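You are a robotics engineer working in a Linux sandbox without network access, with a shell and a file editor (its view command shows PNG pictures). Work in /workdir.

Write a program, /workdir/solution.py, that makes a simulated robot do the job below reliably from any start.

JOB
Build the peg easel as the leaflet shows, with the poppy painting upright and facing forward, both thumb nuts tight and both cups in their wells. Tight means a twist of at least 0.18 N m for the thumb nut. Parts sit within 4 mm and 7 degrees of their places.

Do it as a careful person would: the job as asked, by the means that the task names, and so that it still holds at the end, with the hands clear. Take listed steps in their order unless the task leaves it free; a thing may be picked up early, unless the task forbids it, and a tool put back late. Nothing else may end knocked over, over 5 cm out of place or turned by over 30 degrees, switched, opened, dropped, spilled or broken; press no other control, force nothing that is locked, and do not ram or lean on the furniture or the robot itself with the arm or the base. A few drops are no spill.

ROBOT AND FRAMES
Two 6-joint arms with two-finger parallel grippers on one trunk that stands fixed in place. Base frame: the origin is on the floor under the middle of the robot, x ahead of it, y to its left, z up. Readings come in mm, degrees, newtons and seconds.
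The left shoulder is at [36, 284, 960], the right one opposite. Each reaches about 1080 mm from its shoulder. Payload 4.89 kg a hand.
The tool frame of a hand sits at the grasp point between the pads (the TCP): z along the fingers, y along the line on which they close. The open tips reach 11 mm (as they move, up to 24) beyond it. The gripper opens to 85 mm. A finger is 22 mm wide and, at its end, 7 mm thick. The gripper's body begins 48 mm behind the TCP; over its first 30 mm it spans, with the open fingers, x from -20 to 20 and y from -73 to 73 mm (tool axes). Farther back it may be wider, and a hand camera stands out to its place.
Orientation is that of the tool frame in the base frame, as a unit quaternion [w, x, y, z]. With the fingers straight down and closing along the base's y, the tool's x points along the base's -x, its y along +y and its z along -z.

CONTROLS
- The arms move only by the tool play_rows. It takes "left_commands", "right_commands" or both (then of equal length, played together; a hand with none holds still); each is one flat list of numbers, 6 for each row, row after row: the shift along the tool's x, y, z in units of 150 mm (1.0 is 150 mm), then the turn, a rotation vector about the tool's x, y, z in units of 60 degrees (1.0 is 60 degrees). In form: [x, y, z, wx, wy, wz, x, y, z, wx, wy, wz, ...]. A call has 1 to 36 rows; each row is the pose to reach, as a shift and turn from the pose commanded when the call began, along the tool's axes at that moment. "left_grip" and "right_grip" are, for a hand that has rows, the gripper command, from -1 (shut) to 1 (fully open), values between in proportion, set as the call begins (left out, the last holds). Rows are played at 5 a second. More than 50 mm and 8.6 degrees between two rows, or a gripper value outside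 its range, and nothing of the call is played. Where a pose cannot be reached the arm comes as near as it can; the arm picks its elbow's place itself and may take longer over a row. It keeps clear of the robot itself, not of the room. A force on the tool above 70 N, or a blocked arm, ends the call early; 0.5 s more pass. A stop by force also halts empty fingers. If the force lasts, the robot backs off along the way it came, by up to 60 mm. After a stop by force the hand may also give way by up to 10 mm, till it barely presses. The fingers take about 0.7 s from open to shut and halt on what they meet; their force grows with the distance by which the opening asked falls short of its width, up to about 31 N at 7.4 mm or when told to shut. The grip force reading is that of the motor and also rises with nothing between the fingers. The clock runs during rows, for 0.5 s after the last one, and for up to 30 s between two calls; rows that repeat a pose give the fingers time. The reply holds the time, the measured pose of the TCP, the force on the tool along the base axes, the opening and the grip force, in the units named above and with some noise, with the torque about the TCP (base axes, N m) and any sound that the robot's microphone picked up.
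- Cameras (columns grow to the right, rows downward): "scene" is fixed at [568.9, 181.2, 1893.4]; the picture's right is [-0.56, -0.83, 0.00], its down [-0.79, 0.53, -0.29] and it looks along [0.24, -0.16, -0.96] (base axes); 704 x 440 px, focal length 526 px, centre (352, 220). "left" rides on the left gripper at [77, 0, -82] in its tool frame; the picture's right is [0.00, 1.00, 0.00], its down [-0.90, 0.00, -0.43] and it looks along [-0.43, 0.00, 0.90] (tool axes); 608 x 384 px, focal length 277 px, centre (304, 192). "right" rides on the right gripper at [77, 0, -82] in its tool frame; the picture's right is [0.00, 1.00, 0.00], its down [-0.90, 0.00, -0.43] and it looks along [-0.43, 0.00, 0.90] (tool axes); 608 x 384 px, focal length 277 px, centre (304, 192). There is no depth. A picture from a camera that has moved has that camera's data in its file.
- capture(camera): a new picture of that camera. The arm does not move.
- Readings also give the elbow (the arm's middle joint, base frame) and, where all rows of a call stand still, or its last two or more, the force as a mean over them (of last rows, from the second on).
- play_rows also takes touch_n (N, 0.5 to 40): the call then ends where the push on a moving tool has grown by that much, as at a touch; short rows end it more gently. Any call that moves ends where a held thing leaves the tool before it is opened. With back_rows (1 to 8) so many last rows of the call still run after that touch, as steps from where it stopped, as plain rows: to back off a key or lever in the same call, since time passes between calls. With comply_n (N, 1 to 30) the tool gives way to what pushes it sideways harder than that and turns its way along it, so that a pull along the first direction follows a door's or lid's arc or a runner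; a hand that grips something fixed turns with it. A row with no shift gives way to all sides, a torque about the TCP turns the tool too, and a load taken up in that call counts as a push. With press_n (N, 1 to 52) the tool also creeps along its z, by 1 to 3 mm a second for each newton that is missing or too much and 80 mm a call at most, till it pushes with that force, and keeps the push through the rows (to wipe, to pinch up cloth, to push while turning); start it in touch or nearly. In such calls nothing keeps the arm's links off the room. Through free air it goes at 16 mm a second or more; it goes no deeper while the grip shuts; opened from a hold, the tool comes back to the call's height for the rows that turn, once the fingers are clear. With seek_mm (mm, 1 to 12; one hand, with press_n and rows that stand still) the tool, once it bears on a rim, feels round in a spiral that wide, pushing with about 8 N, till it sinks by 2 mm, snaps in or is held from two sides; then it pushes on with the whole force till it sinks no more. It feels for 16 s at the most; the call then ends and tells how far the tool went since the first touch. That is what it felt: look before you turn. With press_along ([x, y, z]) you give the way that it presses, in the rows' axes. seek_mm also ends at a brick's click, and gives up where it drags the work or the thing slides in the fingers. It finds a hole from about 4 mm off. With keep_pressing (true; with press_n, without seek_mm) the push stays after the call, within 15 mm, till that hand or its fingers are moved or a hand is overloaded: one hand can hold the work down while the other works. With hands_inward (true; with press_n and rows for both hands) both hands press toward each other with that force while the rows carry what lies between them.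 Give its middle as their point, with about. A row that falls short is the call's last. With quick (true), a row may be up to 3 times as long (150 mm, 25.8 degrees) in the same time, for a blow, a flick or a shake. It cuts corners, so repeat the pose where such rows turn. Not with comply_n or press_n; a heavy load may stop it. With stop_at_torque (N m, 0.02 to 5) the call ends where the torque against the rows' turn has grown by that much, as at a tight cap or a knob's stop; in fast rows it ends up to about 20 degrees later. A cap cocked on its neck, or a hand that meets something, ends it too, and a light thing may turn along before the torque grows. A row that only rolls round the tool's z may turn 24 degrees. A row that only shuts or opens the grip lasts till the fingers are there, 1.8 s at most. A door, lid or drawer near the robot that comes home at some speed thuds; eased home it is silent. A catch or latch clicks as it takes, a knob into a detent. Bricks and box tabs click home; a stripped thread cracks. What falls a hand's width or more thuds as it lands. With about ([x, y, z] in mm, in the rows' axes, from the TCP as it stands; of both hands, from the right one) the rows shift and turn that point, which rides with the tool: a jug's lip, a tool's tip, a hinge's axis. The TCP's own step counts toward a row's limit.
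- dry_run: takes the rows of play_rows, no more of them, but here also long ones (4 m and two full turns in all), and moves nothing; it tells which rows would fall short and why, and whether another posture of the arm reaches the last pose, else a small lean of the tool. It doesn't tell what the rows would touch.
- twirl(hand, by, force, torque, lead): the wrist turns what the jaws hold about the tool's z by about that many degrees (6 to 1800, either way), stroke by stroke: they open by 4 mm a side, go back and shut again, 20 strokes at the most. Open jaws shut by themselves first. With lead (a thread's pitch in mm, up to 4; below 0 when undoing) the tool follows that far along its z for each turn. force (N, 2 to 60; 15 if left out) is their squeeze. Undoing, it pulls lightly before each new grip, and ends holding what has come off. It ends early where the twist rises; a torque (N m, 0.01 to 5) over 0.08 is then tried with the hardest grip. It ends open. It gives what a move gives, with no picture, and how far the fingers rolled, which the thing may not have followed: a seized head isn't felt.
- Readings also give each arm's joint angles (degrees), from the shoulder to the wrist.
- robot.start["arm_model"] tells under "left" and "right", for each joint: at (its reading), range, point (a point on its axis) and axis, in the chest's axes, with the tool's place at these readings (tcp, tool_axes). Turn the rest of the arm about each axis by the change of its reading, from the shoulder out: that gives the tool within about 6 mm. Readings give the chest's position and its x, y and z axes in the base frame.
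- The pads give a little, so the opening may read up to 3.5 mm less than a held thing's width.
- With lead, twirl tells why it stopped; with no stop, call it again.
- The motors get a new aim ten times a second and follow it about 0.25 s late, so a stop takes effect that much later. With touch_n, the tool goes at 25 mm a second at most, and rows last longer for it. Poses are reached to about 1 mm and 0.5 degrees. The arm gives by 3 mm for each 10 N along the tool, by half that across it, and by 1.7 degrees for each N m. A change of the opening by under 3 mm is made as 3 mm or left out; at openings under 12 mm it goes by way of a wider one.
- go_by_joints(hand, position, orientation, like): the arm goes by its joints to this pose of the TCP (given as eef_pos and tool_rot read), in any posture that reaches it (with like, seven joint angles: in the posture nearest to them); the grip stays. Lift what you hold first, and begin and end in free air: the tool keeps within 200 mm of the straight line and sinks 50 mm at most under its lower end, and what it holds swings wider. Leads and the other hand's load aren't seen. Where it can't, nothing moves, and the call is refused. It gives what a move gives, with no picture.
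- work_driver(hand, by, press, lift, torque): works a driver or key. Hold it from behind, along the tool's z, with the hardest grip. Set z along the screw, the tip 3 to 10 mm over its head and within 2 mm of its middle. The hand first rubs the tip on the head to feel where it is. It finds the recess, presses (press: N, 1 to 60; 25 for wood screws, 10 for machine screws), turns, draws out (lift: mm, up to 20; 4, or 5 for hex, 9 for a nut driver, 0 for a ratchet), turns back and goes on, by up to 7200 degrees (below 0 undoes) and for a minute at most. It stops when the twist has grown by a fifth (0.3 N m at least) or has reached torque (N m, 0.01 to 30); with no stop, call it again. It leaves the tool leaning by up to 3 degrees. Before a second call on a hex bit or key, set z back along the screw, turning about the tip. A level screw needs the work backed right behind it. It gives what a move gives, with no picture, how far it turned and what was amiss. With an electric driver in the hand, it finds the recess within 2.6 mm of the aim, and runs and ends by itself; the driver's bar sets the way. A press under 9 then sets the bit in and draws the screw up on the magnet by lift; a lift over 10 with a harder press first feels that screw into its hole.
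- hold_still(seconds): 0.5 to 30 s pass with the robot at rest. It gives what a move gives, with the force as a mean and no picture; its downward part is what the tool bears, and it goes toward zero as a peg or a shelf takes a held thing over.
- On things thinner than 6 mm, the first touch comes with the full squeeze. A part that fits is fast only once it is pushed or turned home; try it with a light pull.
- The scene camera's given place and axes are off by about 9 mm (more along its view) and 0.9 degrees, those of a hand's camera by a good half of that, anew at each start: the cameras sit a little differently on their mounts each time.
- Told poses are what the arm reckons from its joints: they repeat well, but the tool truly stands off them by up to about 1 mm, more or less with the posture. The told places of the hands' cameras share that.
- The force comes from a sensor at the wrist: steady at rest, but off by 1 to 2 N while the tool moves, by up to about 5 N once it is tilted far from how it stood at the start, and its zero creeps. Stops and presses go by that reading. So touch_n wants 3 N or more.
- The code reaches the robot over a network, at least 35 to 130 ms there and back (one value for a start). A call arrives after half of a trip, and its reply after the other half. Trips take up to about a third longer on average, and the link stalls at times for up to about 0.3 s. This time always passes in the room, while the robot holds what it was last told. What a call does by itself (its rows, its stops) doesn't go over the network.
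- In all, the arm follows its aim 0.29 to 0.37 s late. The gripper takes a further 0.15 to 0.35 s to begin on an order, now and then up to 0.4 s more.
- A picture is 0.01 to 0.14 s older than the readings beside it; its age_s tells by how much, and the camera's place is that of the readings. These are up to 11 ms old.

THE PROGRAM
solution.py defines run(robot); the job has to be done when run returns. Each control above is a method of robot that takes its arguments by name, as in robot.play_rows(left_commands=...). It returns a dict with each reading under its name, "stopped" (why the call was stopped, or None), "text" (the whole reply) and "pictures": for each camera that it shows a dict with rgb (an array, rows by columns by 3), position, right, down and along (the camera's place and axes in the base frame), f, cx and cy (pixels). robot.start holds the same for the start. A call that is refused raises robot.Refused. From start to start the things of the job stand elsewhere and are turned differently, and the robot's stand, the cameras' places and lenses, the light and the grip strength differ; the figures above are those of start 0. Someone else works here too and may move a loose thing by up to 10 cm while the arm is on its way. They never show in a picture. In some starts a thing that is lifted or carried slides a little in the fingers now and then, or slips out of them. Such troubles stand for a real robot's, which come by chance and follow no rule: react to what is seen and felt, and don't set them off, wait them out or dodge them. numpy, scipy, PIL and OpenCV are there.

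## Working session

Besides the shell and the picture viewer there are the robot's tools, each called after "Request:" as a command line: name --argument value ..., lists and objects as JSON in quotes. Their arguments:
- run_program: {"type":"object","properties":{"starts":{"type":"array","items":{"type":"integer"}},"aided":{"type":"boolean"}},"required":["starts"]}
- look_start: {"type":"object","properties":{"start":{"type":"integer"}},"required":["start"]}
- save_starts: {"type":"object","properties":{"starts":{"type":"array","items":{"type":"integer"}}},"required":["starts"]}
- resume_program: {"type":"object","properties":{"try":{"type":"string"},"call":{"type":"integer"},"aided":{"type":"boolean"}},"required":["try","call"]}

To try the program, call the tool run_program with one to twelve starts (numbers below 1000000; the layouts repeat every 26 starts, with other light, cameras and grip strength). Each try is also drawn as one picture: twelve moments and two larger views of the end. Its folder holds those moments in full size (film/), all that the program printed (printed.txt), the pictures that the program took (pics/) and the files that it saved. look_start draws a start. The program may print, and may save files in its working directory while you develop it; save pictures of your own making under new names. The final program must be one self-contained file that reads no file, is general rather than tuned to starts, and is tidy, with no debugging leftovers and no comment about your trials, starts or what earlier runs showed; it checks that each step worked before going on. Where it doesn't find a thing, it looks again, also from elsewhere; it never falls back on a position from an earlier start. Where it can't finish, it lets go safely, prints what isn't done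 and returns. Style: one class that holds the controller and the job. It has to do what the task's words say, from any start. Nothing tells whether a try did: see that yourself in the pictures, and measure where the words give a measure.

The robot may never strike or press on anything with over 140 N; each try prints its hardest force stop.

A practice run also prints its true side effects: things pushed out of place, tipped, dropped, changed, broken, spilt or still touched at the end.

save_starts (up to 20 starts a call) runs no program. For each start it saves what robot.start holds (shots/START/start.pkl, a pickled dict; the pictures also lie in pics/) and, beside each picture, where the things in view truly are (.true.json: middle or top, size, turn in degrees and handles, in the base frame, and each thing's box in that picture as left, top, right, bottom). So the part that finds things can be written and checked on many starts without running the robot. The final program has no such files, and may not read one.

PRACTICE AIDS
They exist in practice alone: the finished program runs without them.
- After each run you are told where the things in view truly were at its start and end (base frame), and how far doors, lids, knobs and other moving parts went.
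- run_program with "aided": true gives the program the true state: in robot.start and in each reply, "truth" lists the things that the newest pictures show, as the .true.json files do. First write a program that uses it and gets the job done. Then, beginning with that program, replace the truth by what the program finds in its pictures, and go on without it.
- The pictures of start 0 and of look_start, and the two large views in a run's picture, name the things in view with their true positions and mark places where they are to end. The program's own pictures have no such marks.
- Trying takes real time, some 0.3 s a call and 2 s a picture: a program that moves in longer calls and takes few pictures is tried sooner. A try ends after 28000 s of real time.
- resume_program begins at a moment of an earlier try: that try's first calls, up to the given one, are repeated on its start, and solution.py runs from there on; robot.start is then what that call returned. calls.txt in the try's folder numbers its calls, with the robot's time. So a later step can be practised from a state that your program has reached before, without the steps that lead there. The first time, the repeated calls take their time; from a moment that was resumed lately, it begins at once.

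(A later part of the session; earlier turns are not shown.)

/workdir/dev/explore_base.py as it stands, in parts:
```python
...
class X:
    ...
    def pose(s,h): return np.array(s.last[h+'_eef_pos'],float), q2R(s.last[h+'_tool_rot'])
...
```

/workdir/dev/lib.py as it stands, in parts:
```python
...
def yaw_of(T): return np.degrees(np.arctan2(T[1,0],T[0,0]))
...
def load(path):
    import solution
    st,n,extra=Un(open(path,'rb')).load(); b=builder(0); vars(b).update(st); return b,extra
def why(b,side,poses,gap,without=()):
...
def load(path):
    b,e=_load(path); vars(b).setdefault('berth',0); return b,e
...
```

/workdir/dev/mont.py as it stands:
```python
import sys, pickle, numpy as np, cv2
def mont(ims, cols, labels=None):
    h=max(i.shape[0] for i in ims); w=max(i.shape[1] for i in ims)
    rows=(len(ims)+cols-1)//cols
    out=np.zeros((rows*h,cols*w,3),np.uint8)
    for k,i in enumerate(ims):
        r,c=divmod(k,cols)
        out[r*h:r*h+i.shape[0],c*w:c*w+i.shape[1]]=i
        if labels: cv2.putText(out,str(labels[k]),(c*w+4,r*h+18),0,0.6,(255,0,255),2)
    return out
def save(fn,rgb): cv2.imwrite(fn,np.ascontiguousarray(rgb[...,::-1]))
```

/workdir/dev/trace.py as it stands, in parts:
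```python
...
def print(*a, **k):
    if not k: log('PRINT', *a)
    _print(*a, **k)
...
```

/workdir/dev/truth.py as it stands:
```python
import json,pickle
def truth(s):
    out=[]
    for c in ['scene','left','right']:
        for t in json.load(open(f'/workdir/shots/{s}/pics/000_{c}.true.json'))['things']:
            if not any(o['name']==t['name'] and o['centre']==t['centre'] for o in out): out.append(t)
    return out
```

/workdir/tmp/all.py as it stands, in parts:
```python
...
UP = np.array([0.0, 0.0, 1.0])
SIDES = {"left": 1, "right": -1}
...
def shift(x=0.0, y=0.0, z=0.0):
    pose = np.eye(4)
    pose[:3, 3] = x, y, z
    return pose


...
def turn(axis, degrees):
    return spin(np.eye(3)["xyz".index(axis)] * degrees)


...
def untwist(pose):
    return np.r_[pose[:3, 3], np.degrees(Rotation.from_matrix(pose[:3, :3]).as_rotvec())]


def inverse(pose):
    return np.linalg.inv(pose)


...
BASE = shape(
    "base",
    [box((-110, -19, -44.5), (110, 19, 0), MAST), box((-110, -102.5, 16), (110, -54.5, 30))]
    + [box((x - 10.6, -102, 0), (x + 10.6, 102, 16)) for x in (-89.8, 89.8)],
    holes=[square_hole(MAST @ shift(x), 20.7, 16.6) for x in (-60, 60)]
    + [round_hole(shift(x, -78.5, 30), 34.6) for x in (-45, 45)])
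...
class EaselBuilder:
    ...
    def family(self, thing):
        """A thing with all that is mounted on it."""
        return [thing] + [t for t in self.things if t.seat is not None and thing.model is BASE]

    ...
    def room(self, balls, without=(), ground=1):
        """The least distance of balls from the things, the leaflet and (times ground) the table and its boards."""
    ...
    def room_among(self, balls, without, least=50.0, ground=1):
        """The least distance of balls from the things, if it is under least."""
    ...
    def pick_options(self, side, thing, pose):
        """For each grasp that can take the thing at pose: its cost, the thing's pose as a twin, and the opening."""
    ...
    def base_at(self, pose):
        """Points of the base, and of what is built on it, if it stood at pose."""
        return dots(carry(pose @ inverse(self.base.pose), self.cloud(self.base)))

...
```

```bash
cd /workdir; cat src/70_hand.py; sed -n 80,180p src/60_plan.py
```

```text
    # ------------------------------------------------------------ taking and setting down

    def still_holds(self, side):
        thing = self.held[side]
        return bool(thing) and max(thing.width - 6, 1) < self.gap(side) < thing.width + 4

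    def check_hold(self, side):
        if not self.still_holds(side):
            raise Setback(f"the {self.held[side].model.name} has left the fingers")

    def shows_depth(self, thing, pictures):
        """Whether the pictures tell how far a held thing is from its hand's camera; a cup mirrors too much for that."""
        return len(pictures) > 1 and thing.model is not CUP

    def grip_freedom(self, thing, pictures):
        free = self.shows_depth(thing, pictures) or not thing.model.round
        return self.freedom(thing, [3, 0.4, 2 if free else 0.15, 0.7, 5 if free else 1.5, 0.7], SIGHT)

    def fit_grip(self, side, pictures):
        """Fits how a thing sits in the fingers; the hand's own picture is the first."""
        thing = self.held[side]
        start, tries, deep = thing.grip, [], self.shows_depth(thing, pictures)
        trials = [(depth, 0) for depth in (0, 3, -3, 6, -6)] if deep else [(0, 0), (0, 8)]
        for attempt in range(len(trials) + 12):
            if attempt < len(trials):
                slide, slack = shift(z=trials[attempt][0]), trials[attempt][1]
            elif max(tries)[0] < thing.model.enough:
                slide = twist(self.random.normal(size=6) * [4, 0, 3 * deep, 0, 8, 0])
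            else:
                break
            thing.grip = SIGHT @ slide @ inverse(SIGHT) @ start
            self.fit(pictures, [self.grip_freedom(thing, pictures)], (5, 3, 2, 1.5), slack)
            tries.append((self.likeness(pictures, thing), attempt, thing.grip))
        likeness, _, thing.grip = max(tries)
        thing.pose = self.aim[side] @ thing.grip
        return likeness

    def measure_grip(self, side):
        self.check_hold(side)
        return self.fit_grip(side, [self.capture(side)])

    def grasp(self, thing, plan, pictures):
        """Closes the fingers on a loose thing, after a last look that it is still there."""
        side, grasp = plan.side, plan.grasp
        thing.pose, thing.tries = plan.pose, thing.tries + 1
        if self.arm_room(side, [plan.pose @ grasp.pose]) < 90:
            self.park_other(side)
        self.travel(side, plan.pose @ grasp.pose @ shift(z=-60), gap=plan.opening)
        pictures = [self.capture(side)] + pictures
        self.settle(pictures, thing, drifts=self.drifts(pictures))
        if self.likeness(pictures[:1], thing) < (0.85 - 0.1 * self.doubt) * thing.model.enough:
            raise Setback(f"the {thing.model.name} is no longer where it was")
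        tool = self.where(thing) @ grasp.pose
        self.line(side, tool @ shift(z=-26))
        self.line(side, tool, step=5, touch_n=6)
        if apart(self.tool(side), tool)[0] > 4 + self.doubt:
            self.line(side, tool @ shift(z=-60))
            raise Setback(f"the fingers met something on their way to the {thing.model.name}")
        short = (inverse(self.aim[side]) @ tool)[2, 3]
        self.set_gap(side, 0)
        thing.grip, thing.width, self.held[side] = shift(z=short) @ inverse(grasp.pose), grasp.width, thing
        if not self.still_holds(side):
            self.draw_back(side, plan.opening)
            raise Setback(f"the fingers missed the {thing.model.name}")
        thing.pose, thing.seat, thing.tries = self.aim[side] @ thing.grip, None, 0

    def take(self, thing, plan, pictures):
        self.grasp(thing, plan, pictures)
        self.line(plan.side, shift(z=40) @ self.aim[plan.side], step=12)
        self.measure_grip(plan.side)

    def draw_back(self, side, opening):
        """Opens the fingers and draws them back."""
        self.held[side] = None
        if self.gap(side) < opening - 3:
            self.play(side, [self.aim[side]] * 5, min(opening, 85))
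        if apart(self.tool(side), self.aim[side])[0] > 1.5:
            self.aim[side] = self.tool(side)
        for back in (50, 30):
            if self.solve_joints(side, self.aim[side] @ shift(z=-back))[1] > 0:
                self.line(side, self.aim[side] @ shift(z=-back), step=12)
                break

    def set_down(self, side, place):
        """Lowers what a hand holds onto place till it touches, and lets go."""
        thing = self.held[side]
        self.line(side, shift(z=6) @ place @ inverse(thing.grip), step=12)
        self.line(side, shift(z=-3) @ place @ inverse(thing.grip), step=2, touch_n=4)
        self.draw_back(side, thing.width + 12)
        thing.pose = place

    def move_base(self, goal):
        """Lifts the base a little and carries it to goal, in two goes if it is far; tells whether there was a way."""
        base = self.base
        for _ in range(6):
            pictures = self.inspect(base, self.free_hand(base))
            distance, turned = apart(base.pose, goal)
            if distance < 10 and turned < 4:
                return True
            if self.room_among(self.base_at(goal), self.family(base)) < 2:
                return False
            stops = [goal] + [goal @ turn("z", yaw) for yaw in (90, -90, 180) if distance > 15]
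            plan = next(filter(None, map(self.choose_carry, stops)), None)
            if plan is None:
                return False
            self.park_other(plan.side)
            self.grasp(base, plan, pictures)
            self.line(plan.side, plan.way[0] @ inverse(base.grip), step=8)
            if self.play(plan.side, [pose @ inverse(base.grip) for pose in plan.way[1:-1]]):
                raise Setback("the base was stopped on its way")
            self.set_down(plan.side, plan.way[-1])
        raise Setback("the base does not stay at its place")

    def make_room(self):
        """Lays the loose thing elsewhere that is nearest to the base or to its site."""
        balls = np.vstack([self.base_at(self.base.pose), self.base_at(self.site)])
        thing = min((t for t in self.loose() if t is not self.base),
                    key=lambda t: self.room_among(balls, [other for other in self.things if other is not t], 500))
        pictures = self.inspect(thing, self.free_hand(thing))
        plan = self.choose(thing, thing.pose, {side: [0] * len(thing.model.grasps) for side in SIDES})
        if plan is None:
            return self.drag(thing)
        self.take(thing, plan, pictures)
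        self.put_away(plan.side)

    def lay_down(self, side, place):
        thing = self.held[side]
        self.travel(side, shift(z=40) @ place @ inverse(thing.grip))
        self.measure_grip(side)
        self.set_down(side, place)

    def put_away(self, side):
        """Lays what a hand holds at a free place: as it lies best, or else as it hangs."""
        thing = self.held[side]
        model = thing.model
        for rest in (model.rests[0], resting(DOWN @ thing.grip, model.cloud, model.middle)):
            places = self.free_places(thing, rest, thing.pose[1, 3])[:100]
            for place, twin in product(places, model.twins[::3] if model.round else model.twins):
                tool = place @ twin @ inverse(thing.grip)
                path = [tool, tool @ shift(z=-50), shift(z=40) @ tool]
                if tool[2, 2] < -0.5 and self.strain(side, path, thing.width + 12, [thing]) < np.inf:
                    return self.lay_down(side, place @ twin)
        raise Setback(f"there is no place to lay the {model.name}")

    def drag(self, thing):
        """Draws a thing that no grasp can take to where there is more room."""
        plan = self.choose_drag(thing)
        if plan is None:
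            raise Setback(f"no grasp can take the {thing.model.name}")
        side, tool = plan.side, plan.tool
        self.park_other(side)
        self.travel(side, tool @ shift(z=-50), gap=plan.gap)
        self.line(side, shift(z=10) @ tool)
        if self.line(side, shift(z=-5) @ tool, step=2, touch_n=3):
            shares = np.linspace(0, 1, int(length(plan.move) / 3))
            rows = [shift(*share * plan.move) @ self.aim[side] for share in shares]
            self.play(side, rows, press_n=4, press_along=(-tool[2, :3]).tolist())
            thing.pose = shift(*plan.move) @ thing.pose
        self.line(side, shift(z=10) @ self.aim[side], step=5)
        self.line(side, self.aim[side] @ shift(z=-40))

    def fetch(self, task):
        """Takes a part for task in a grasp that can mount it, and gives the hand.

        If need be the part is first laid down anew, or drawn to another place where grasps keep failing.
        """
        for _ in range(6):
            things = [t for t in self.loose() if t.model is task.model]
            costs = self.seat_costs(things[0], task)
            plans = [self.choose(t, t.pose, costs) for t in things]
            thing, plan = min(zip(things, plans), key=lambda pair: pair[1].cost if pair[1] else np.inf)
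            pictures = self.inspect(thing, plan.side if plan else self.free_hand(thing))
            if self.lies_flat(thing) and thing.pose[2, 1] < 0:
                raise Setback("the painting lies face up, and no grasp can take it")
            if thing.tries > 2 and thing.model is not PAINTING:
                thing.tries = 0
                self.drag(thing)
                continue
            costs = self.seat_costs(thing, task)
            plan = self.choose(thing, thing.pose, costs)
            if plan:
                self.take(thing, plan, pictures)
                return plan.side
            plan = self.choose_detour(thing, costs)
            if plan:
                self.take(thing, plan, pictures)
                self.lay_down(plan.side, plan.place)
            else:
                self.drag(thing)
        raise Setback(f"the {task.model.name} cannot be brought into a fit grasp")
    def seat_costs(self, thing, task):
        return {side: [self.seat_option(side, thing, task, inverse(grasp.pose), grasp.width)[0]
                       for grasp in thing.model.grasps] for side in SIDES}

    def choose(self, thing, pose, follow_costs):
        """The cheapest way to take a thing at pose, given what each grasp costs afterwards; None if there is none."""
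        plans = [Record(cost=cost + follow_costs[side][index], side=side, grasp=thing.model.grasps[index], pose=place,
                        opening=opening)
                 for side in SIDES if min(follow_costs[side]) < np.inf
                 for index, (cost, place, opening) in self.pick_options(side, thing, pose).items()]
        return min((plan for plan in plans if plan.cost < np.inf), key=lambda plan: plan.cost, default=None)

    def free_places(self, thing, rest, toward):
        """Poses in which a thing would rest clear of everything else; roomy ones with y near toward come first."""
        model, places, boards = thing.model, [], self.all_of(BOARD)
        window = (self.table.near + 50, -495), (self.table.near + 300, 500)
        for (x, y), yaw in product(np.dstack(self.grid(window, 45)).reshape(-1, 2),
                                   range(0, 360, 360 if model.round and abs(rest[2, 2]) > 0.99 else 45)):
            pose = shift(x, y, self.table.height) @ turn("z", yaw) @ rest
            points = carry(pose, model.cloud[::2])
            over = np.min([(np.abs(carry(inverse(b.pose), points)[:, :2]) - [150, 130]).max(1) for b in boards], 0)
            if points[:, 0].min() > self.table.near + 25 and (over.min() > 6 or over.max() < -12):
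                lift = BOARD_THICKNESS * (over.max() < 0)
                room = min(self.room_among(dots(points + lift * UP), [thing] + boards, 40),
                           distances(points, self.site, FOOTPRINT).min())
                if room > 12:
                    remote = abs(x - self.table.near - 110) + 0.6 * abs(y - toward)
                    places.append((remote / 10 - room, len(places), shift(z=lift) @ pose))
        return [place[2] for place in sorted(places)]

    def choose_detour(self, thing, seat_costs):
        """The cheapest way to take a thing and lay it anew that leads on to a grasp that can mount it, or None."""
        def options(pose):
            return {(side, k): option for side in SIDES for k, option in self.pick_options(side, thing, pose).items()}

        now, places = options(thing.pose), {}
        later = {(side, k): cost for side in SIDES for k, cost in enumerate(seat_costs[side])}
        stops = [options(place) for rest in thing.model.lays for toward in (thing.pose[1, 3], 0) if now
                 for place in self.free_places(thing, rest, toward)[:24]]
        for stop in 3 * stops:
            onward = min((cost + later[key] for key, (cost, _, _) in stop.items()), default=np.inf) + 5
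            for key, (cost, place, _) in stop.items():
                if cost + onward < later[key]:
                    later[key], places[key] = cost + onward, place
        plans = [Record(cost=cost + later[side, k], side=side, grasp=thing.model.grasps[k], pose=pose, opening=opening,
                        place=places[side, k])
                 for (side, k), (cost, pose, opening) in now.items() if (side, k) in places]
        return min(plans, key=lambda plan: plan.cost, default=None)

    def choose_drag(self, thing):
        """A way to draw a hemmed-in thing out with the fingertips on its top; None if there is none."""
        model, boards = thing.model, self.all_of(BOARD)
        place, half, is_rod = model.solids[0]
        points, bulk = carry(thing.pose, model.cloud) + 3 * UP, carry(thing.pose, place[:3, 3])
        top = bulk + 99 * UP * crossing(bulk[None], bulk + 99 * UP, thing.pose @ place, half, is_rod)[1]
        least, moves = min(self.room_among(dots(points), [thing]), 2) - 0.5, []
        for move in np.vstack([ring(distance, 16)[0] for distance in (20, 35, 55)]):
            way = np.vstack([points + share * move for share in (0.25, 0.5, 0.75, 1)])
            if self.room_among(dots(way), [thing]) > least and (bulk + move)[0] > self.table.near + 40:
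                room = self.room_among(dots(points + move), [thing] + boards, 60)
                moves.append((length(move) / 8 - room - 3 * self.doubt * self.random.random(), len(moves), move))
        plans, gap = [], 22 * (model is CUP and thing.pose[2, 2] > 0.6)
        for _, _, move in sorted(moves)[:10]:
            is_free = any(self.pick_options(side, thing, shift(*move) @ thing.pose) for side in SIDES)
            for side, yaw, tilt in product(SIDES, range(0, 360, 30), (0, 25, -25)):
                tool = shift(*top + 0.2 * abs(tilt) * UP) @ turn("z", yaw) @ turn("y", 180 + tilt) @ shift(z=-tip(gap))
                path = [tool @ shift(z=-50), tool, shift(*move) @ tool, shift(*move) @ tool @ shift(z=-50)]
                cost = self.strain(side, path, gap, [thing]) + abs(tilt) / 10 + 10 * (not is_free)
                plans.append(Record(cost=cost, side=side, tool=tool, move=move, gap=gap))
            if min(plan.cost for plan in plans) < 10:
                break
        return min((plan for plan in plans if plan.cost < np.inf), key=lambda plan: plan.cost, default=None)

    def base_at(self, pose):
        """Points of the base, and of what is built on it, if it stood at pose."""
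        return dots(carry(pose @ inverse(self.base.pose), self.cloud(self.base)))

    def choose_carry(self, goal):
        """A hand, a grasp and a low way by which the base gets to goal; None if there is none."""
        base, plans = self.base, []
        family = self.family(base)
        rotation = untwist(inverse(base.pose) @ goal)[5]
        ways = []
        for yaw in (rotation, rotation - 360 * np.sign(rotation))[:1 + (abs(rotation) > 150)]:
            for lift, early in product((14, 28, 48), (1, 0.5, 2)):
                steps = np.linspace(0, 1, 6 + int(abs(yaw) / 8))
                way = [shift(*(goal - base.pose)[:3, 3] * t ** early + lift * UP) @ base.pose @ turn("z", yaw * t)
                       for t in steps]
                if min(self.room(self.base_at(pose), family) for pose in way) > 6:
                    ways += [way + [goal]] * int(self.room_among(self.base_at(goal), family) > 1)
                    break
        for side, way in product(SIDES, ways):
            for index, (cost, _, opening) in self.pick_options(side, base, base.pose).items():
                grasp = BASE.grasps[index]
                path = [pose @ grasp.pose for pose in way] + [goal @ grasp.pose @ shift(z=-60)]
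                start, base.pose = base.pose, goal
                cost += self.strain(side, path[-3:], opening, family[:1])
                base.pose = start
                cost += self.strain(side, path, opening, family)
                plans.append(Record(cost=cost, side=side, grasp=grasp, pose=base.pose, opening=opening, way=way))
        return min((plan for plan in plans if plan.cost < np.inf), key=lambda plan: plan.cost, default=None)
```

```bash
cd /workdir; awk -F'[][]' '$2>=300 && $2<=545' runs/080_start2056/log.txt | cut -c1-260 | head -120
```

```text
[301]     r  {'touch_n': 4} pos [ 833.4 -143.7  778.2] F [-1.  -0.7 -3. ] T [ 0.08 -0.39 -0.24] gap 47.9 stopped in row 4 (right hand): TOUCH 
[306]      pegs 626.1 [[-57.2, -3.8, 55.6], [63.2, -5.4, 55.3]]
[310]      pegs 635.4 [[-57.2, -3.8, 55.6], [63.2, -5.4, 55.3]]
[310] inspect right base [ 759.77 -115.83  769.57] yaw 74.8 tilt 0.1 like 0.92 2
[310] review
[313]      pegs 641.7 [[-60.4, -3.5, 55.5], [59.9, -4.1, 55.6]]
[315]      pegs 644.3 [[-60.4, -3.5, 55.5], [59.9, -4.1, 55.6]]
[315]   fit base [ 1.03  0.94  0.37 -0.07  0.17  0.05] part  like [0.85 0.94] tops [-0.7 -0.2 -0.2] [-0.2 -0.4 -0.1]
[315] reviewed [True, True, True, True, False, False, False, False, False, False, False, False]
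[318]      pegs 651.5 [[-61.6, -4.3, 54.8], [58.7, -5.1, 55.2]]
[325]      pegs 676.1 [[-61.6, -4.3, 54.8], [58.7, -5.1, 55.2]]
[325]   fit base [ 0.46  0.65 -0.19  0.17 -0.27 -0.07] part  like [0.87 0.86] tops [0.8 0.4 0.1] [ 1.1  1.  -0. ]
[325]   fit base [ 0.01  0.02  0.02  0.02 -0.01 -0.  ] part [ 0.05  0.23 -0.02 -0.71 -2.88 -0.02] like [0.86 0.86 0.65 0.7 ] tops [0.8 0.5 0.1] [ 0.9  1.  -0. ]
[325] EXAMINED peg like 0.71 height 0.2 miss [1.2] lean 2.4 HOME
[325]     TRUE easel peg [729.0, -170.0, 815.0] 77.0 81 on mast [-61.8  -4.9  55.1]
[325]     TRUE easel peg [761.0, -54.0, 815.0] -97.0 81 on mast [58.6 -5.4 55. ]
[327]      pegs 681.5 [[-61.8, -4.9, 55.1], [58.6, -5.4, 55.0]]
[335]      pegs 712.7 [[-61.8, -4.9, 55.1], [58.6, -5.4, 55.0]]
[335]   fit base [-2.16 -1.65 -0.17 -0.21  0.1   0.09] part  like [0.92 0.91] tops [ 0.7 -0.2 -0. ] [ 0.3  0.3 -0. ]
[335]   fit base [ 0.01 -0.01  0.    0.02  0.    0.  ] part [-0.28  0.01  0.53 -1.52 -2.01 -0.01] like [0.92 0.91 0.73 0.7 ] tops [ 0.4 -0.1 -0. ] [ 0.3  0.1 -0. ]
[335] EXAMINED peg like 0.75 height 0.5 miss [0.7] lean 2.3 HOME
[335]     TRUE easel peg [729.0, -170.0, 815.0] 77.0 81 on mast [-59.7  -3.5  55.5]
[335]     TRUE easel peg [761.0, -54.0, 815.0] -97.0 81 on mast [60.6 -4.2 55.6]
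[335] === install ledge t 712.7 real 785
[339]      pegs 721.4 [[-59.7, -3.5, 55.5], [60.6, -4.2, 55.6]]
[342]      pegs 728.0 [[-59.7, -3.5, 55.5], [60.6, -4.2, 55.6]]
[342] inspect right ledge [ 809.85 -316.36  760.18] yaw 0.0 tilt 0.7 like 0.9 2
[342] grasp right ledge cost 1.9 open 68 tip [-90.62   0.     8.  ] z [ 0.5   0.   -0.87] x [-0.87  0.   -0.5 ] 
[345]      pegs 732.2 [[-59.7, -3.5, 55.5], [60.6, -4.2, 55.6]]
[345]   last look ledge [0.95 0.88 0.95] points 169
[347]     r  {'touch_n': 6} pos [ 708.5 -317.   771.6] F [-1.5 -0.3 -0.1] T [-0.01 -0.18 -0.02] gap 68.0  
[348]     r  {'right_grip': -1.0} pos [ 708.3 -316.   771.4] F [-1.2 -0.9  0.1] T [ 0.11 -0.2  -0.04] gap 54.0  
[350]      pegs 738.9 [[-59.7, -3.5, 55.5], [60.6, -4.2, 55.6]]
[350]   grip like 0.77 change [-3.48 -0.28  1.41  0.62  2.41 -0.31]
[353]      pegs 745.8 [[-51.8, 1.7, 56.6], [68.3, 12.8, 60.2]]
[353]   grip like 0.9 change [ 0.07 -0.21 -0.67 -1.23 10.8   0.67]
[357]      pegs 754.4 [[-51.8, 1.7, 56.6], [67.3, 12.8, 59.2]]
[358]      pegs 754.4 [[-51.8, 1.7, 56.6], [67.3, 12.8, 59.2]]
[358]   grip2 like 0.65 change [ 0.41  0.78 -1.02  0.98  2.97 -0.27]
[358]   fit base [ 0.35 -0.2  -0.46 -0.05  0.11 -0.08] part [ 1.09 -0.28 -0.76 -0.54  0.74  0.92] like [0.92 0.62 0.67 0.81] tops [ 0.5 -0.2  0.2] [ 0.5  0.7 -0.3]
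[363]      pegs 765.0 [[-49.5, 0.5, 56.9], [70.0, 12.9, 60.7]]
[364]      pegs 765.0 [[-49.5, 0.5, 56.9], [70.0, 12.9, 60.7]]
[364]   grip2 like 0.6 change [-3.34  3.46  0.9  -0.87  0.06 -0.41]
[364]   fit base [-0.41  0.04  0.06  0.04 -0.22  0.07] part [ 2.45 -0.19 -0.5   1.24 -0.15 -0.33] like [0.93 0.83 0.17 0.36 0.87 0.83] tops [-2.7  0.4 -0.3] [1.9 1.1 0.4]
[367]      pegs 769.5 [[-54.0, 1.2, 58.3], [66.7, 9.4, 59.6]]
[368]      pegs 769.5 [[-54.0, 1.2, 58.3], [66.7, 9.4, 59.6]]
[368]   fit base [-0.71  3.48 -0.52  0.43 -0.02 -0.65] part [-0.96 -0.34  1.48  0.18 -0.21  0.06] like [0.23 0.14 0.04 0.28 0.9  0.79] tops [-5.9 -1.6 -0.2] [ 3.7 -1.4 -1. ]
[368] SETBACK in observe : the easel is not where it was
[368] PRINT Setback: the easel is not where it was.
[373]      pegs 783.0 [[-53.4, -2.3, 58.0], [66.2, 7.2, 59.4]]
[379]      pegs 796.7 [[-53.4, -2.3, 58.0], [66.2, 7.2, 59.4]]
[379] inspect left base [731.34 -85.71 769.65] yaw 90.2 tilt 0.3 like 0.89 2
[388]      pegs 819.9 [[-61.1, -3.2, 55.7], [58.9, -3.6, 55.3]]
[388]   grip like 0.65 change [ 0.85  0.17 -2.88 -0.04 -1.67  1.5 ]
[390]     r  {'touch_n': 4} pos [645.8 357.2 764.9] F [-1.6 -1.3  0.4] T [ 0.15 -0.38  0.02] gap 54.0 stopped in row 5 (right hand): TOUCH 
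[392] === move base
[398]      pegs 839.1 [[-61.1, -3.2, 55.7], [58.9, -3.6, 55.3]]
[401]      pegs 845.8 [[-61.1, -3.2, 55.7], [58.9, -3.6, 55.3]]
[401] inspect right base [730.79 -88.07 769.36] yaw 90.2 tilt 0.3 like 0.8 2
[403] grasp left base cost 5.6 open 62 tip [ -5.  -78.5  15.5] z [-0.5   0.   -0.87] x [ 0.87  0.   -0.5 ] 
[406]      pegs 857.7 [[-58.7, -3.8, 55.8], [61.3, -4.2, 55.4]]
[406]   last look base [0.93 0.95 0.93] points 329
[408]     l  {'touch_n': 6} pos [809.4 -79.3 774.9] F [ 1.   0.4 -0.4] T [-0.08  0.15 -0.07] gap 62.4  
[409]     l  {'left_grip': -1.0} pos [809.3 -79.2 774.8] F [ 1.2  0.4 -0.1] T [-0.07 -0.13  0.13] gap 47.9  
[413]     l  {'touch_n': 4} pos [772.9 -65.3 776.6] F [ 0.  -0.4 -1.3] T [ 0.23  0.   -0.07] gap 47.9 stopped in row 5 (left hand): TOUCH 
[417]      pegs 878.1 [[-62.0, -3.4, 55.7], [57.8, -3.1, 55.8]]
[421]      pegs 887.8 [[-62.0, -3.4, 55.7], [57.8, -3.1, 55.8]]
[421] inspect right base [ 759.62 -144.02  769.26] yaw 165.4 tilt 0.1 like 0.83 2
[421] MAKE ROOM
[426]      pegs 897.7 [[-59.9, -4.8, 55.7], [59.9, -4.5, 55.7]]
[428]      pegs 901.6 [[-59.9, -4.8, 55.7], [59.9, -4.5, 55.7]]
[431]      pegs 907.3 [[-59.9, -4.8, 55.7], [59.9, -4.5, 55.7]]
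[431] inspect right cup [ 652.34 -292.7   759.34] yaw 0.1 tilt 20.6 like 0.81 3
[431] grasp right cup cost 0.4 open 48 tip [ 0.  0. 14.] z [ 0.  0. -1.] x [-1.  0. -0.] 
[435]      pegs 916.3 [[-59.9, -4.8, 55.7], [59.9, -4.5, 55.7]]
[435]   last look cup [0.8  0.85 0.79 0.79] points 32
[437]     r  {'touch_n': 6} pos [ 646.8 -292.3  779.5] F [-0.7  0.   0.3] T [-0.03 -0.09 -0.02] gap 48.4  
[438]     r  {'right_grip': -1.0} pos [ 646.8 -292.4  779.6] F [-1.1  0.1  0. ] T [-0.04 -0.13 -0.03] gap 33.9  
[440]      pegs 922.4 [[-59.9, -4.8, 55.7], [59.9, -4.5, 55.7]]
[440]   grip like 0.54 change [ 0.13 -0.34  0.07 -0.21 -0.97 -0.  ]
[442]      pegs 924.9 [[-59.9, -4.8, 55.7], [59.9, -4.5, 55.7]]
[442]   grip like 0.6 change [-0.12  0.01 -0.15 -0.13 -0.5   0.  ]
[444]     r  {'touch_n': 4} pos [ 705.8 -313.7  782.3] F [-0.4  0.6  1.7] T [-0.09 -0.1  -0.01] gap 33.9 stopped in row 5 (right hand): TOUCH 
[446] === move base
[449]      pegs 936.4 [[-59.9, -4.8, 55.7], [59.9, -4.5, 55.7]]
[453]      pegs 946.2 [[-59.9, -4.8, 55.7], [59.9, -4.5, 55.7]]
[453] inspect right base [ 759.71 -143.57  769.13] yaw 165.4 tilt 0.1 like 0.87 2
[453] MAKE ROOM
[458]      pegs 956.7 [[-59.9, -4.4, 55.9], [59.9, -4.1, 55.9]]
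[461]      pegs 963.5 [[-59.9, -4.4, 55.9], [59.9, -4.1, 55.9]]
[463]      pegs 967.4 [[-59.9, -4.4, 55.9], [59.9, -4.1, 55.9]]
[463] inspect right cup [ 703.48 -314.43  760.83] yaw -0.0 tilt 0.8 like 0.84 3
[463] grasp right cup cost 0.3 open 48 tip [ 0.  0. 14.] z [ 0.  0. -1.] x [-1.  0. -0.] 
[466]      pegs 972.7 [[-59.9, -4.4, 55.9], [59.9, -4.1, 55.9]]
[466]   last look cup [0.85 0.82 0.85 0.82] points 29
[468]     r  {'touch_n': 6} pos [ 704.2 -314.3  783.7] F [-0.8  0.8  1. ] T [-0.13 -0.12  0.  ] gap 48.4  
[469]     r  {'right_grip': -1.0} pos [ 704.2 -314.3  783.6] F [-0.8  0.6  0.9] T [-0.1  -0.11  0.  ] gap 33.6  
[471]      pegs 979.5 [[-59.9, -4.4, 55.9], [59.9, -4.1, 55.9]]
[471]   grip like 0.66 change [-0.36 -0.4  -0.27 -0.63 -0.24 -0.  ]
[473]      pegs 981.1 [[-59.9, -4.4, 55.9], [59.9, -4.1, 55.9]]
[473]   grip like 0.64 change [ 0.01 -0.05  0.01 -0.23  0.02 -0.  ]
[475]     r  {'touch_n': 4} pos [ 704.7 -313.9  783.7] F [-0.2  0.4  1.7] T [-0.04 -0.09 -0.01] gap 33.6 stopped in row 5 (right hand): TOUCH 
[477] === move base
[480]      pegs 992.1 [[-59.9, -4.4, 55.9], [59.9, -4.1, 55.9]]
[484]      pegs 1001.6 [[-59.9, -4.4, 55.9], [59.9, -4.1, 55.9]]
[484] inspect right base [ 759.6  -143.78  769.3 ] yaw 165.4 tilt 0.1 like 0.86 2
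[484] MAKE ROOM
[489]      pegs 1012.1 [[-60.0, -4.6, 55.7], [59.9, -4.4, 55.7]]
[492]      pegs 1018.8 [[-60.0, -4.6, 55.7], [59.9, -4.4, 55.7]]
[494]      pegs 1022.7 [[-60.0, -4.6, 55.7], [59.9, -4.4, 55.7]]
[494] inspect right cup [ 704.17 -314.62  760.64] yaw -0.0 tilt 0.8 like 0.86 3
[494] grasp right cup cost 0.3 open 48 tip [ 0.  0. 14.] z [ 0.  0. -1.] x [-1.  0. -0.] 
[497]      pegs 1028.5 [[-60.0, -4.6, 55.7], [59.9, -4.4, 55.7]]
[497]   last look cup [0.85 0.83 0.85 0.83] points 29
[499]     r  {'touch_n': 6} pos [ 704.9 -313.9  783. ] F [-0.4  0.1  0.4] T [-0.06 -0.07  0.02] gap 48.4  
[500]     r  {'right_grip': -1.0} pos [ 704.9 -313.9  783. ] F [-0.4  0.4  0.4] T [-0.12 -0.09  0.  ] gap 33.6  
[502]      pegs 1034.6 [[-60.0, -4.6, 55.7], [59.9, -4.4, 55.7]]
[502]   grip like 0.58 change [-0.29 -0.34 -0.28 -0.48 -0.7  -0.  ]
[504]      pegs 1036.3 [[-60.0, -4.6, 55.7], [59.9, -4.4, 55.7]]
[504]   grip like 0.59 change [ 0.02 -0.04 -0.03 -0.38 -0.2  -0.  ]
```

View /workdir/runs/080_start2056/film.png

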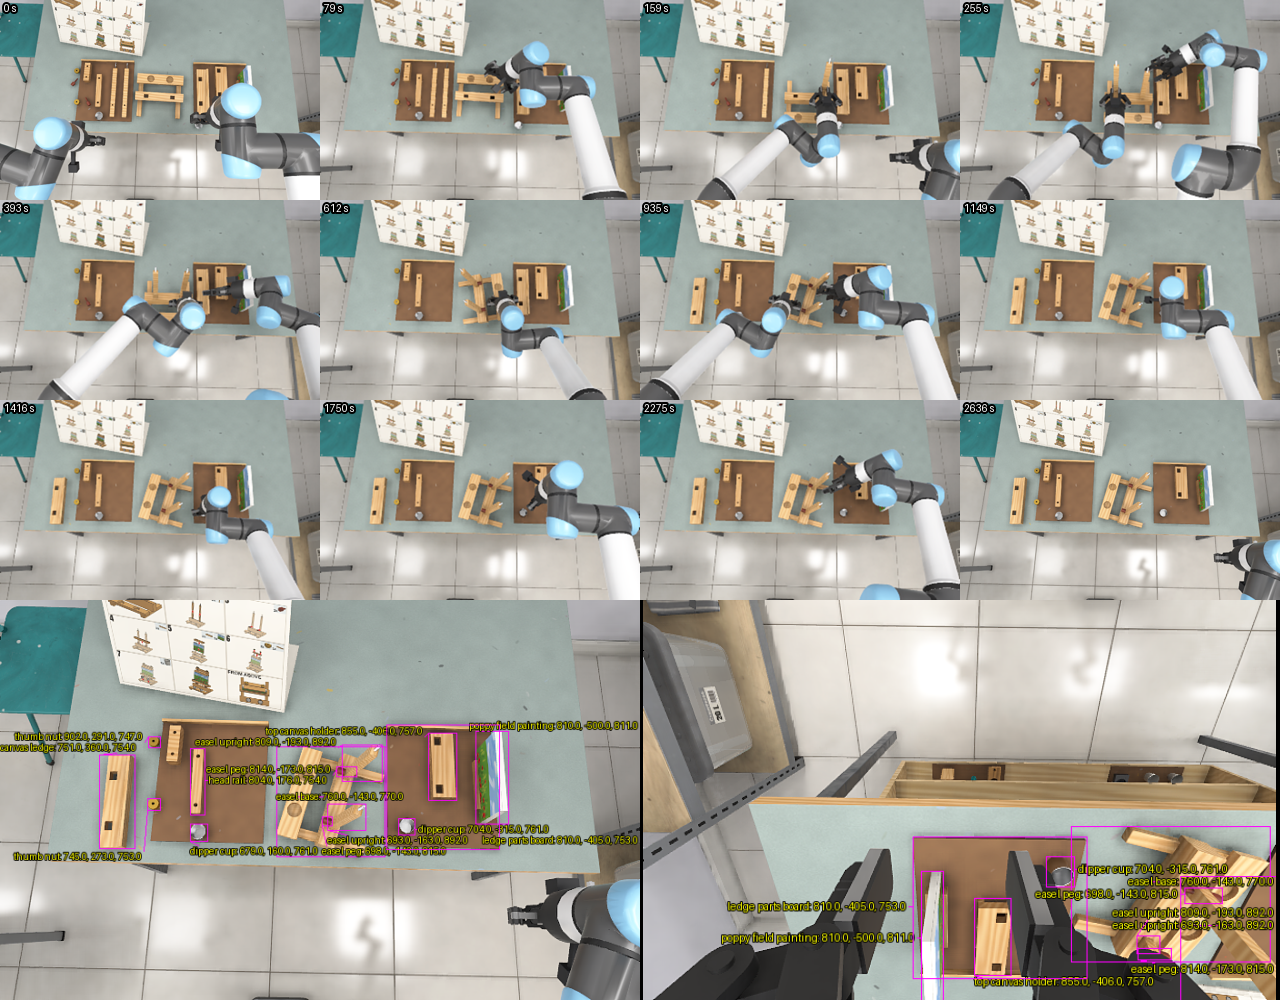

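```bash
cd /workdir; export OMP_NUM_THREADS=1 OPENBLAS_NUM_THREADS=1; ls runs/080_start2056/*.pkl | head -14 | xargs -n1 basename | tr '\n' ' '
cat > tmp/car.py <<'E'
exec(open('/workdir/dev/lib.py').read())
for ck in ('c0392_move','c0477_move'):
    b,_=load(f'/workdir/runs/080_start2056/{ck}.pkl'); base=b.base; goal=b.site; fam=b.family(base)
    print(ck,'base',base.pose[:2,3],yaw_of(base.pose),'goal',goal[:2,3],yaw_of(goal),'room',b.room_among(b.base_at(goal),fam))
    rotation = untwist(inverse(base.pose) @ goal)[5]
    for lift, early in product((14, 28, 48), (1, 0.5, 2)):
        steps = np.linspace(0, 1, 6 + int(abs(rotation) / 8))
        way = [shift(*(goal - base.pose)[:3, 3] * t ** early + lift * UP) @ base.pose @ turn("z", rotation * t) for t in steps]
        print(lift,early,round(min(b.room(b.base_at(pose), fam) for pose in way),1),end=' | ')
    print()
    for side in SIDES:
        for index,(cost,_,opening) in b.pick_options(side,base,base.pose).items():
            g=BASE.grasps[index]; path=[p@g.pose for p in way]+[goal@g.pose@shift(z=-60)]
            w1=why(b,side,path,opening,fam)
            st,base.pose=base.pose,goal; w2=why(b,side,path[-3:],opening,fam[:1]); base.pose=st
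            print(side,index,round(cost,1),g.pose[:3,3].round(),g.pose[:3,2].round(1),'|',str(w1)[:90],'|',str(w2)[:90])
E
python3 tmp/car.py
```

```text
c0028_move.pkl c0028_stock.pkl c0052_install.pkl c0091_install.pkl c0143_install.pkl c0221_install.pkl c0279_move.pkl c0335_install.pkl c0368_recover.pkl c0392_move.pkl c0446_move.pkl c0477_move.pkl c0508_move.pkl c0539_recover.pkl c0392_move base [730.94 -85.64] 90.1945055144502 goal [ 757.92 -142.49] 75.3469130231581 room 9.886651323509055
14 1 8.0 | 14 0.5 8.0 | 14 2 8.0 | 28 1 22.0 | 28 0.5 22.0 | 28 2 22.0 | 48 1 42.0 | 48 0.5 42.0 | 48 2 42.0 | 
left 16 3.8 [  6. -78.  34.] [-0.5  0.  -0.9] | reach [ 81.  73.  62.  49.  33.  14. -99.   0.] [21. 85.  0. 89. 60. 98.] | reach [ 14. -99.   0.] [21. 85.  0. 89. 60. 98.]
left 17 3.7 [  6. -78.  34.] [-0.5  0.  -0.9] | reach [ 81.  73.  62.  49.  33.  14. -99.   0.] [ 21.  85.   0.  89.  60. -82.] | reach [ 14. -99.   0.] [ 21.  85.   0.  89.  60. -82.]
left 20 13.8 [  8. -78.  33.] [-0.7  0.  -0.7] | (99,) | (np.float64(5.3), 'peg', 0, array([ -0.,  50., -32.]), np.float64(17.0))
left 21 13.7 [  8. -78.  33.] [-0.7  0.  -0.7] | (99,) | (np.float64(5.3), 'peg', 0, array([  0., -50., -32.]), np.float64(17.0))
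right 22 15.1 [ -8. -78.  33.] [ 0.7  0.  -0.7] | (np.float64(32.4), 'painting', 6, array([ 137.,   67., -354.]), np.float64(70.0)) | (np.float64(10.4), 'peg', 2, array([  0.,  50., -32.]), np.float64(17.0))
right 23 15.1 [ -8. -78.  33.] [ 0.7  0.  -0.7] | (np.float64(32.4), 'painting', 6, array([-137.,  -67., -354.]), np.float64(70.0)) | (np.float64(10.4), 'peg', 2, array([  0., -50., -32.]), np.float64(17.0))
c0477_move base [ 759.64 -143.77] 165.35129029363554 goal [ 757.92 -142.49] 75.3469130231581 room 9.886651323509174
14 1 7.3 | 14 0.5 7.4 | 14 2 7.3 | 28 1 20.9 | 28 0.5 21.0 | 28 2 20.9 | 48 1 23.9 | 48 0.5 24.1 | 48 2 23.8 | 
left 10 3.8 [ -0. -78.  31.] [ 0.  0. -1.] | reach [ 48. -99. -99. -99.  18.  10.   3. -99. -99. -99. -99. -99. -99. -99. -99. -99. -99 | reach [-99. -99. -99.] [ 29.  83.   0.  83.  90. 110.]
left 11 1.6 [ -0. -78.  31.] [ 0.  0. -1.] | reach [ 48.  41.  33.  26.  18.  10.   3. -99. -99. -99. -99. -99. -99. -99. -99. -99. -99 | reach [-99. -99. -99.] [ 29.  83.   0.  83.  90. -70.]
left 12 4.2 [  3. -78.  33.] [-0.3  0.  -1. ] | reach [111. -99. -99. -99.  84.  76.  67.  58.  49.  39.  29.  19.  10.   0. -99. -99. -99 | reach [-99. -99. -99.] [ 25.  84.   0.  88.  76. 106.]
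left 13 2.1 [  3. -78.  33.] [-0.3  0.  -1. ] | reach [111. 105.  99.  92.  84.  76.  67.  58.  49.  39.  29.  19.  10.   0. -99. -99. -99 | reach [-99. -99. -99.] [ 25.  84.   0.  88.  76. -74.]
left 16 5.6 [  6. -78.  34.] [-0.5  0.  -0.9] | reach [162. -99. -99. -99. 139. 131. 121. 111.  99.  87.  75.  62.  48.  35.  21.   7. -99 | reach [  7. -99.   0.] [21. 85.  0. 89. 60. 98.]
left 17 3.4 [  6. -78.  34.] [-0.5  0.  -0.9] | reach [162. 158. 153. 147. 139. 131. 121. 111.  99.  87.  75.  62.  48.  35.  21.   7. -99 | reach [  7. -99.   0.] [ 21.  85.   0.  89.  60. -82.]
left 20 15.8 [  8. -78.  33.] [-0.7  0.  -0.7] | reach [194. -99. -99. -99. 176. 168. 158. 147. 134. 121. 107.  92.  76.  60.  43.  26.   8 | (np.float64(10.8), 'peg', 2, array([ -0.,  50., -32.]), np.float64(17.0))
left 21 13.5 [  8. -78.  33.] [-0.7  0.  -0.7] | (np.float64(77.1), 'cup', 2, array([ 102.,  160., -244.]), np.float64(70.0)) | (np.float64(10.8), 'peg', 2, array([  0., -50., -32.]), np.float64(17.0))
right 20 13.8 [  8. -78.  33.] [-0.7  0.  -0.7] | reach [230. 214. 198. 182. 166. 149. 133. 117. 100.  84.  67.  51.  35.  20.   6. -99. -99 | reach [-99. -99. -99.] [ 20.  85.   0.  59. 128. -51.]
right 21 13.5 [  8. -78.  33.] [-0.7  0.  -0.7] | reach [230. 214. 198. 182. 166. 149. 133. 117. 100.  84.  67.  51.  35.  20.   6. -99. -99 | reach [-99. -99. -99.] [ 20.  85.   0.  59. 128. 129.]
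```

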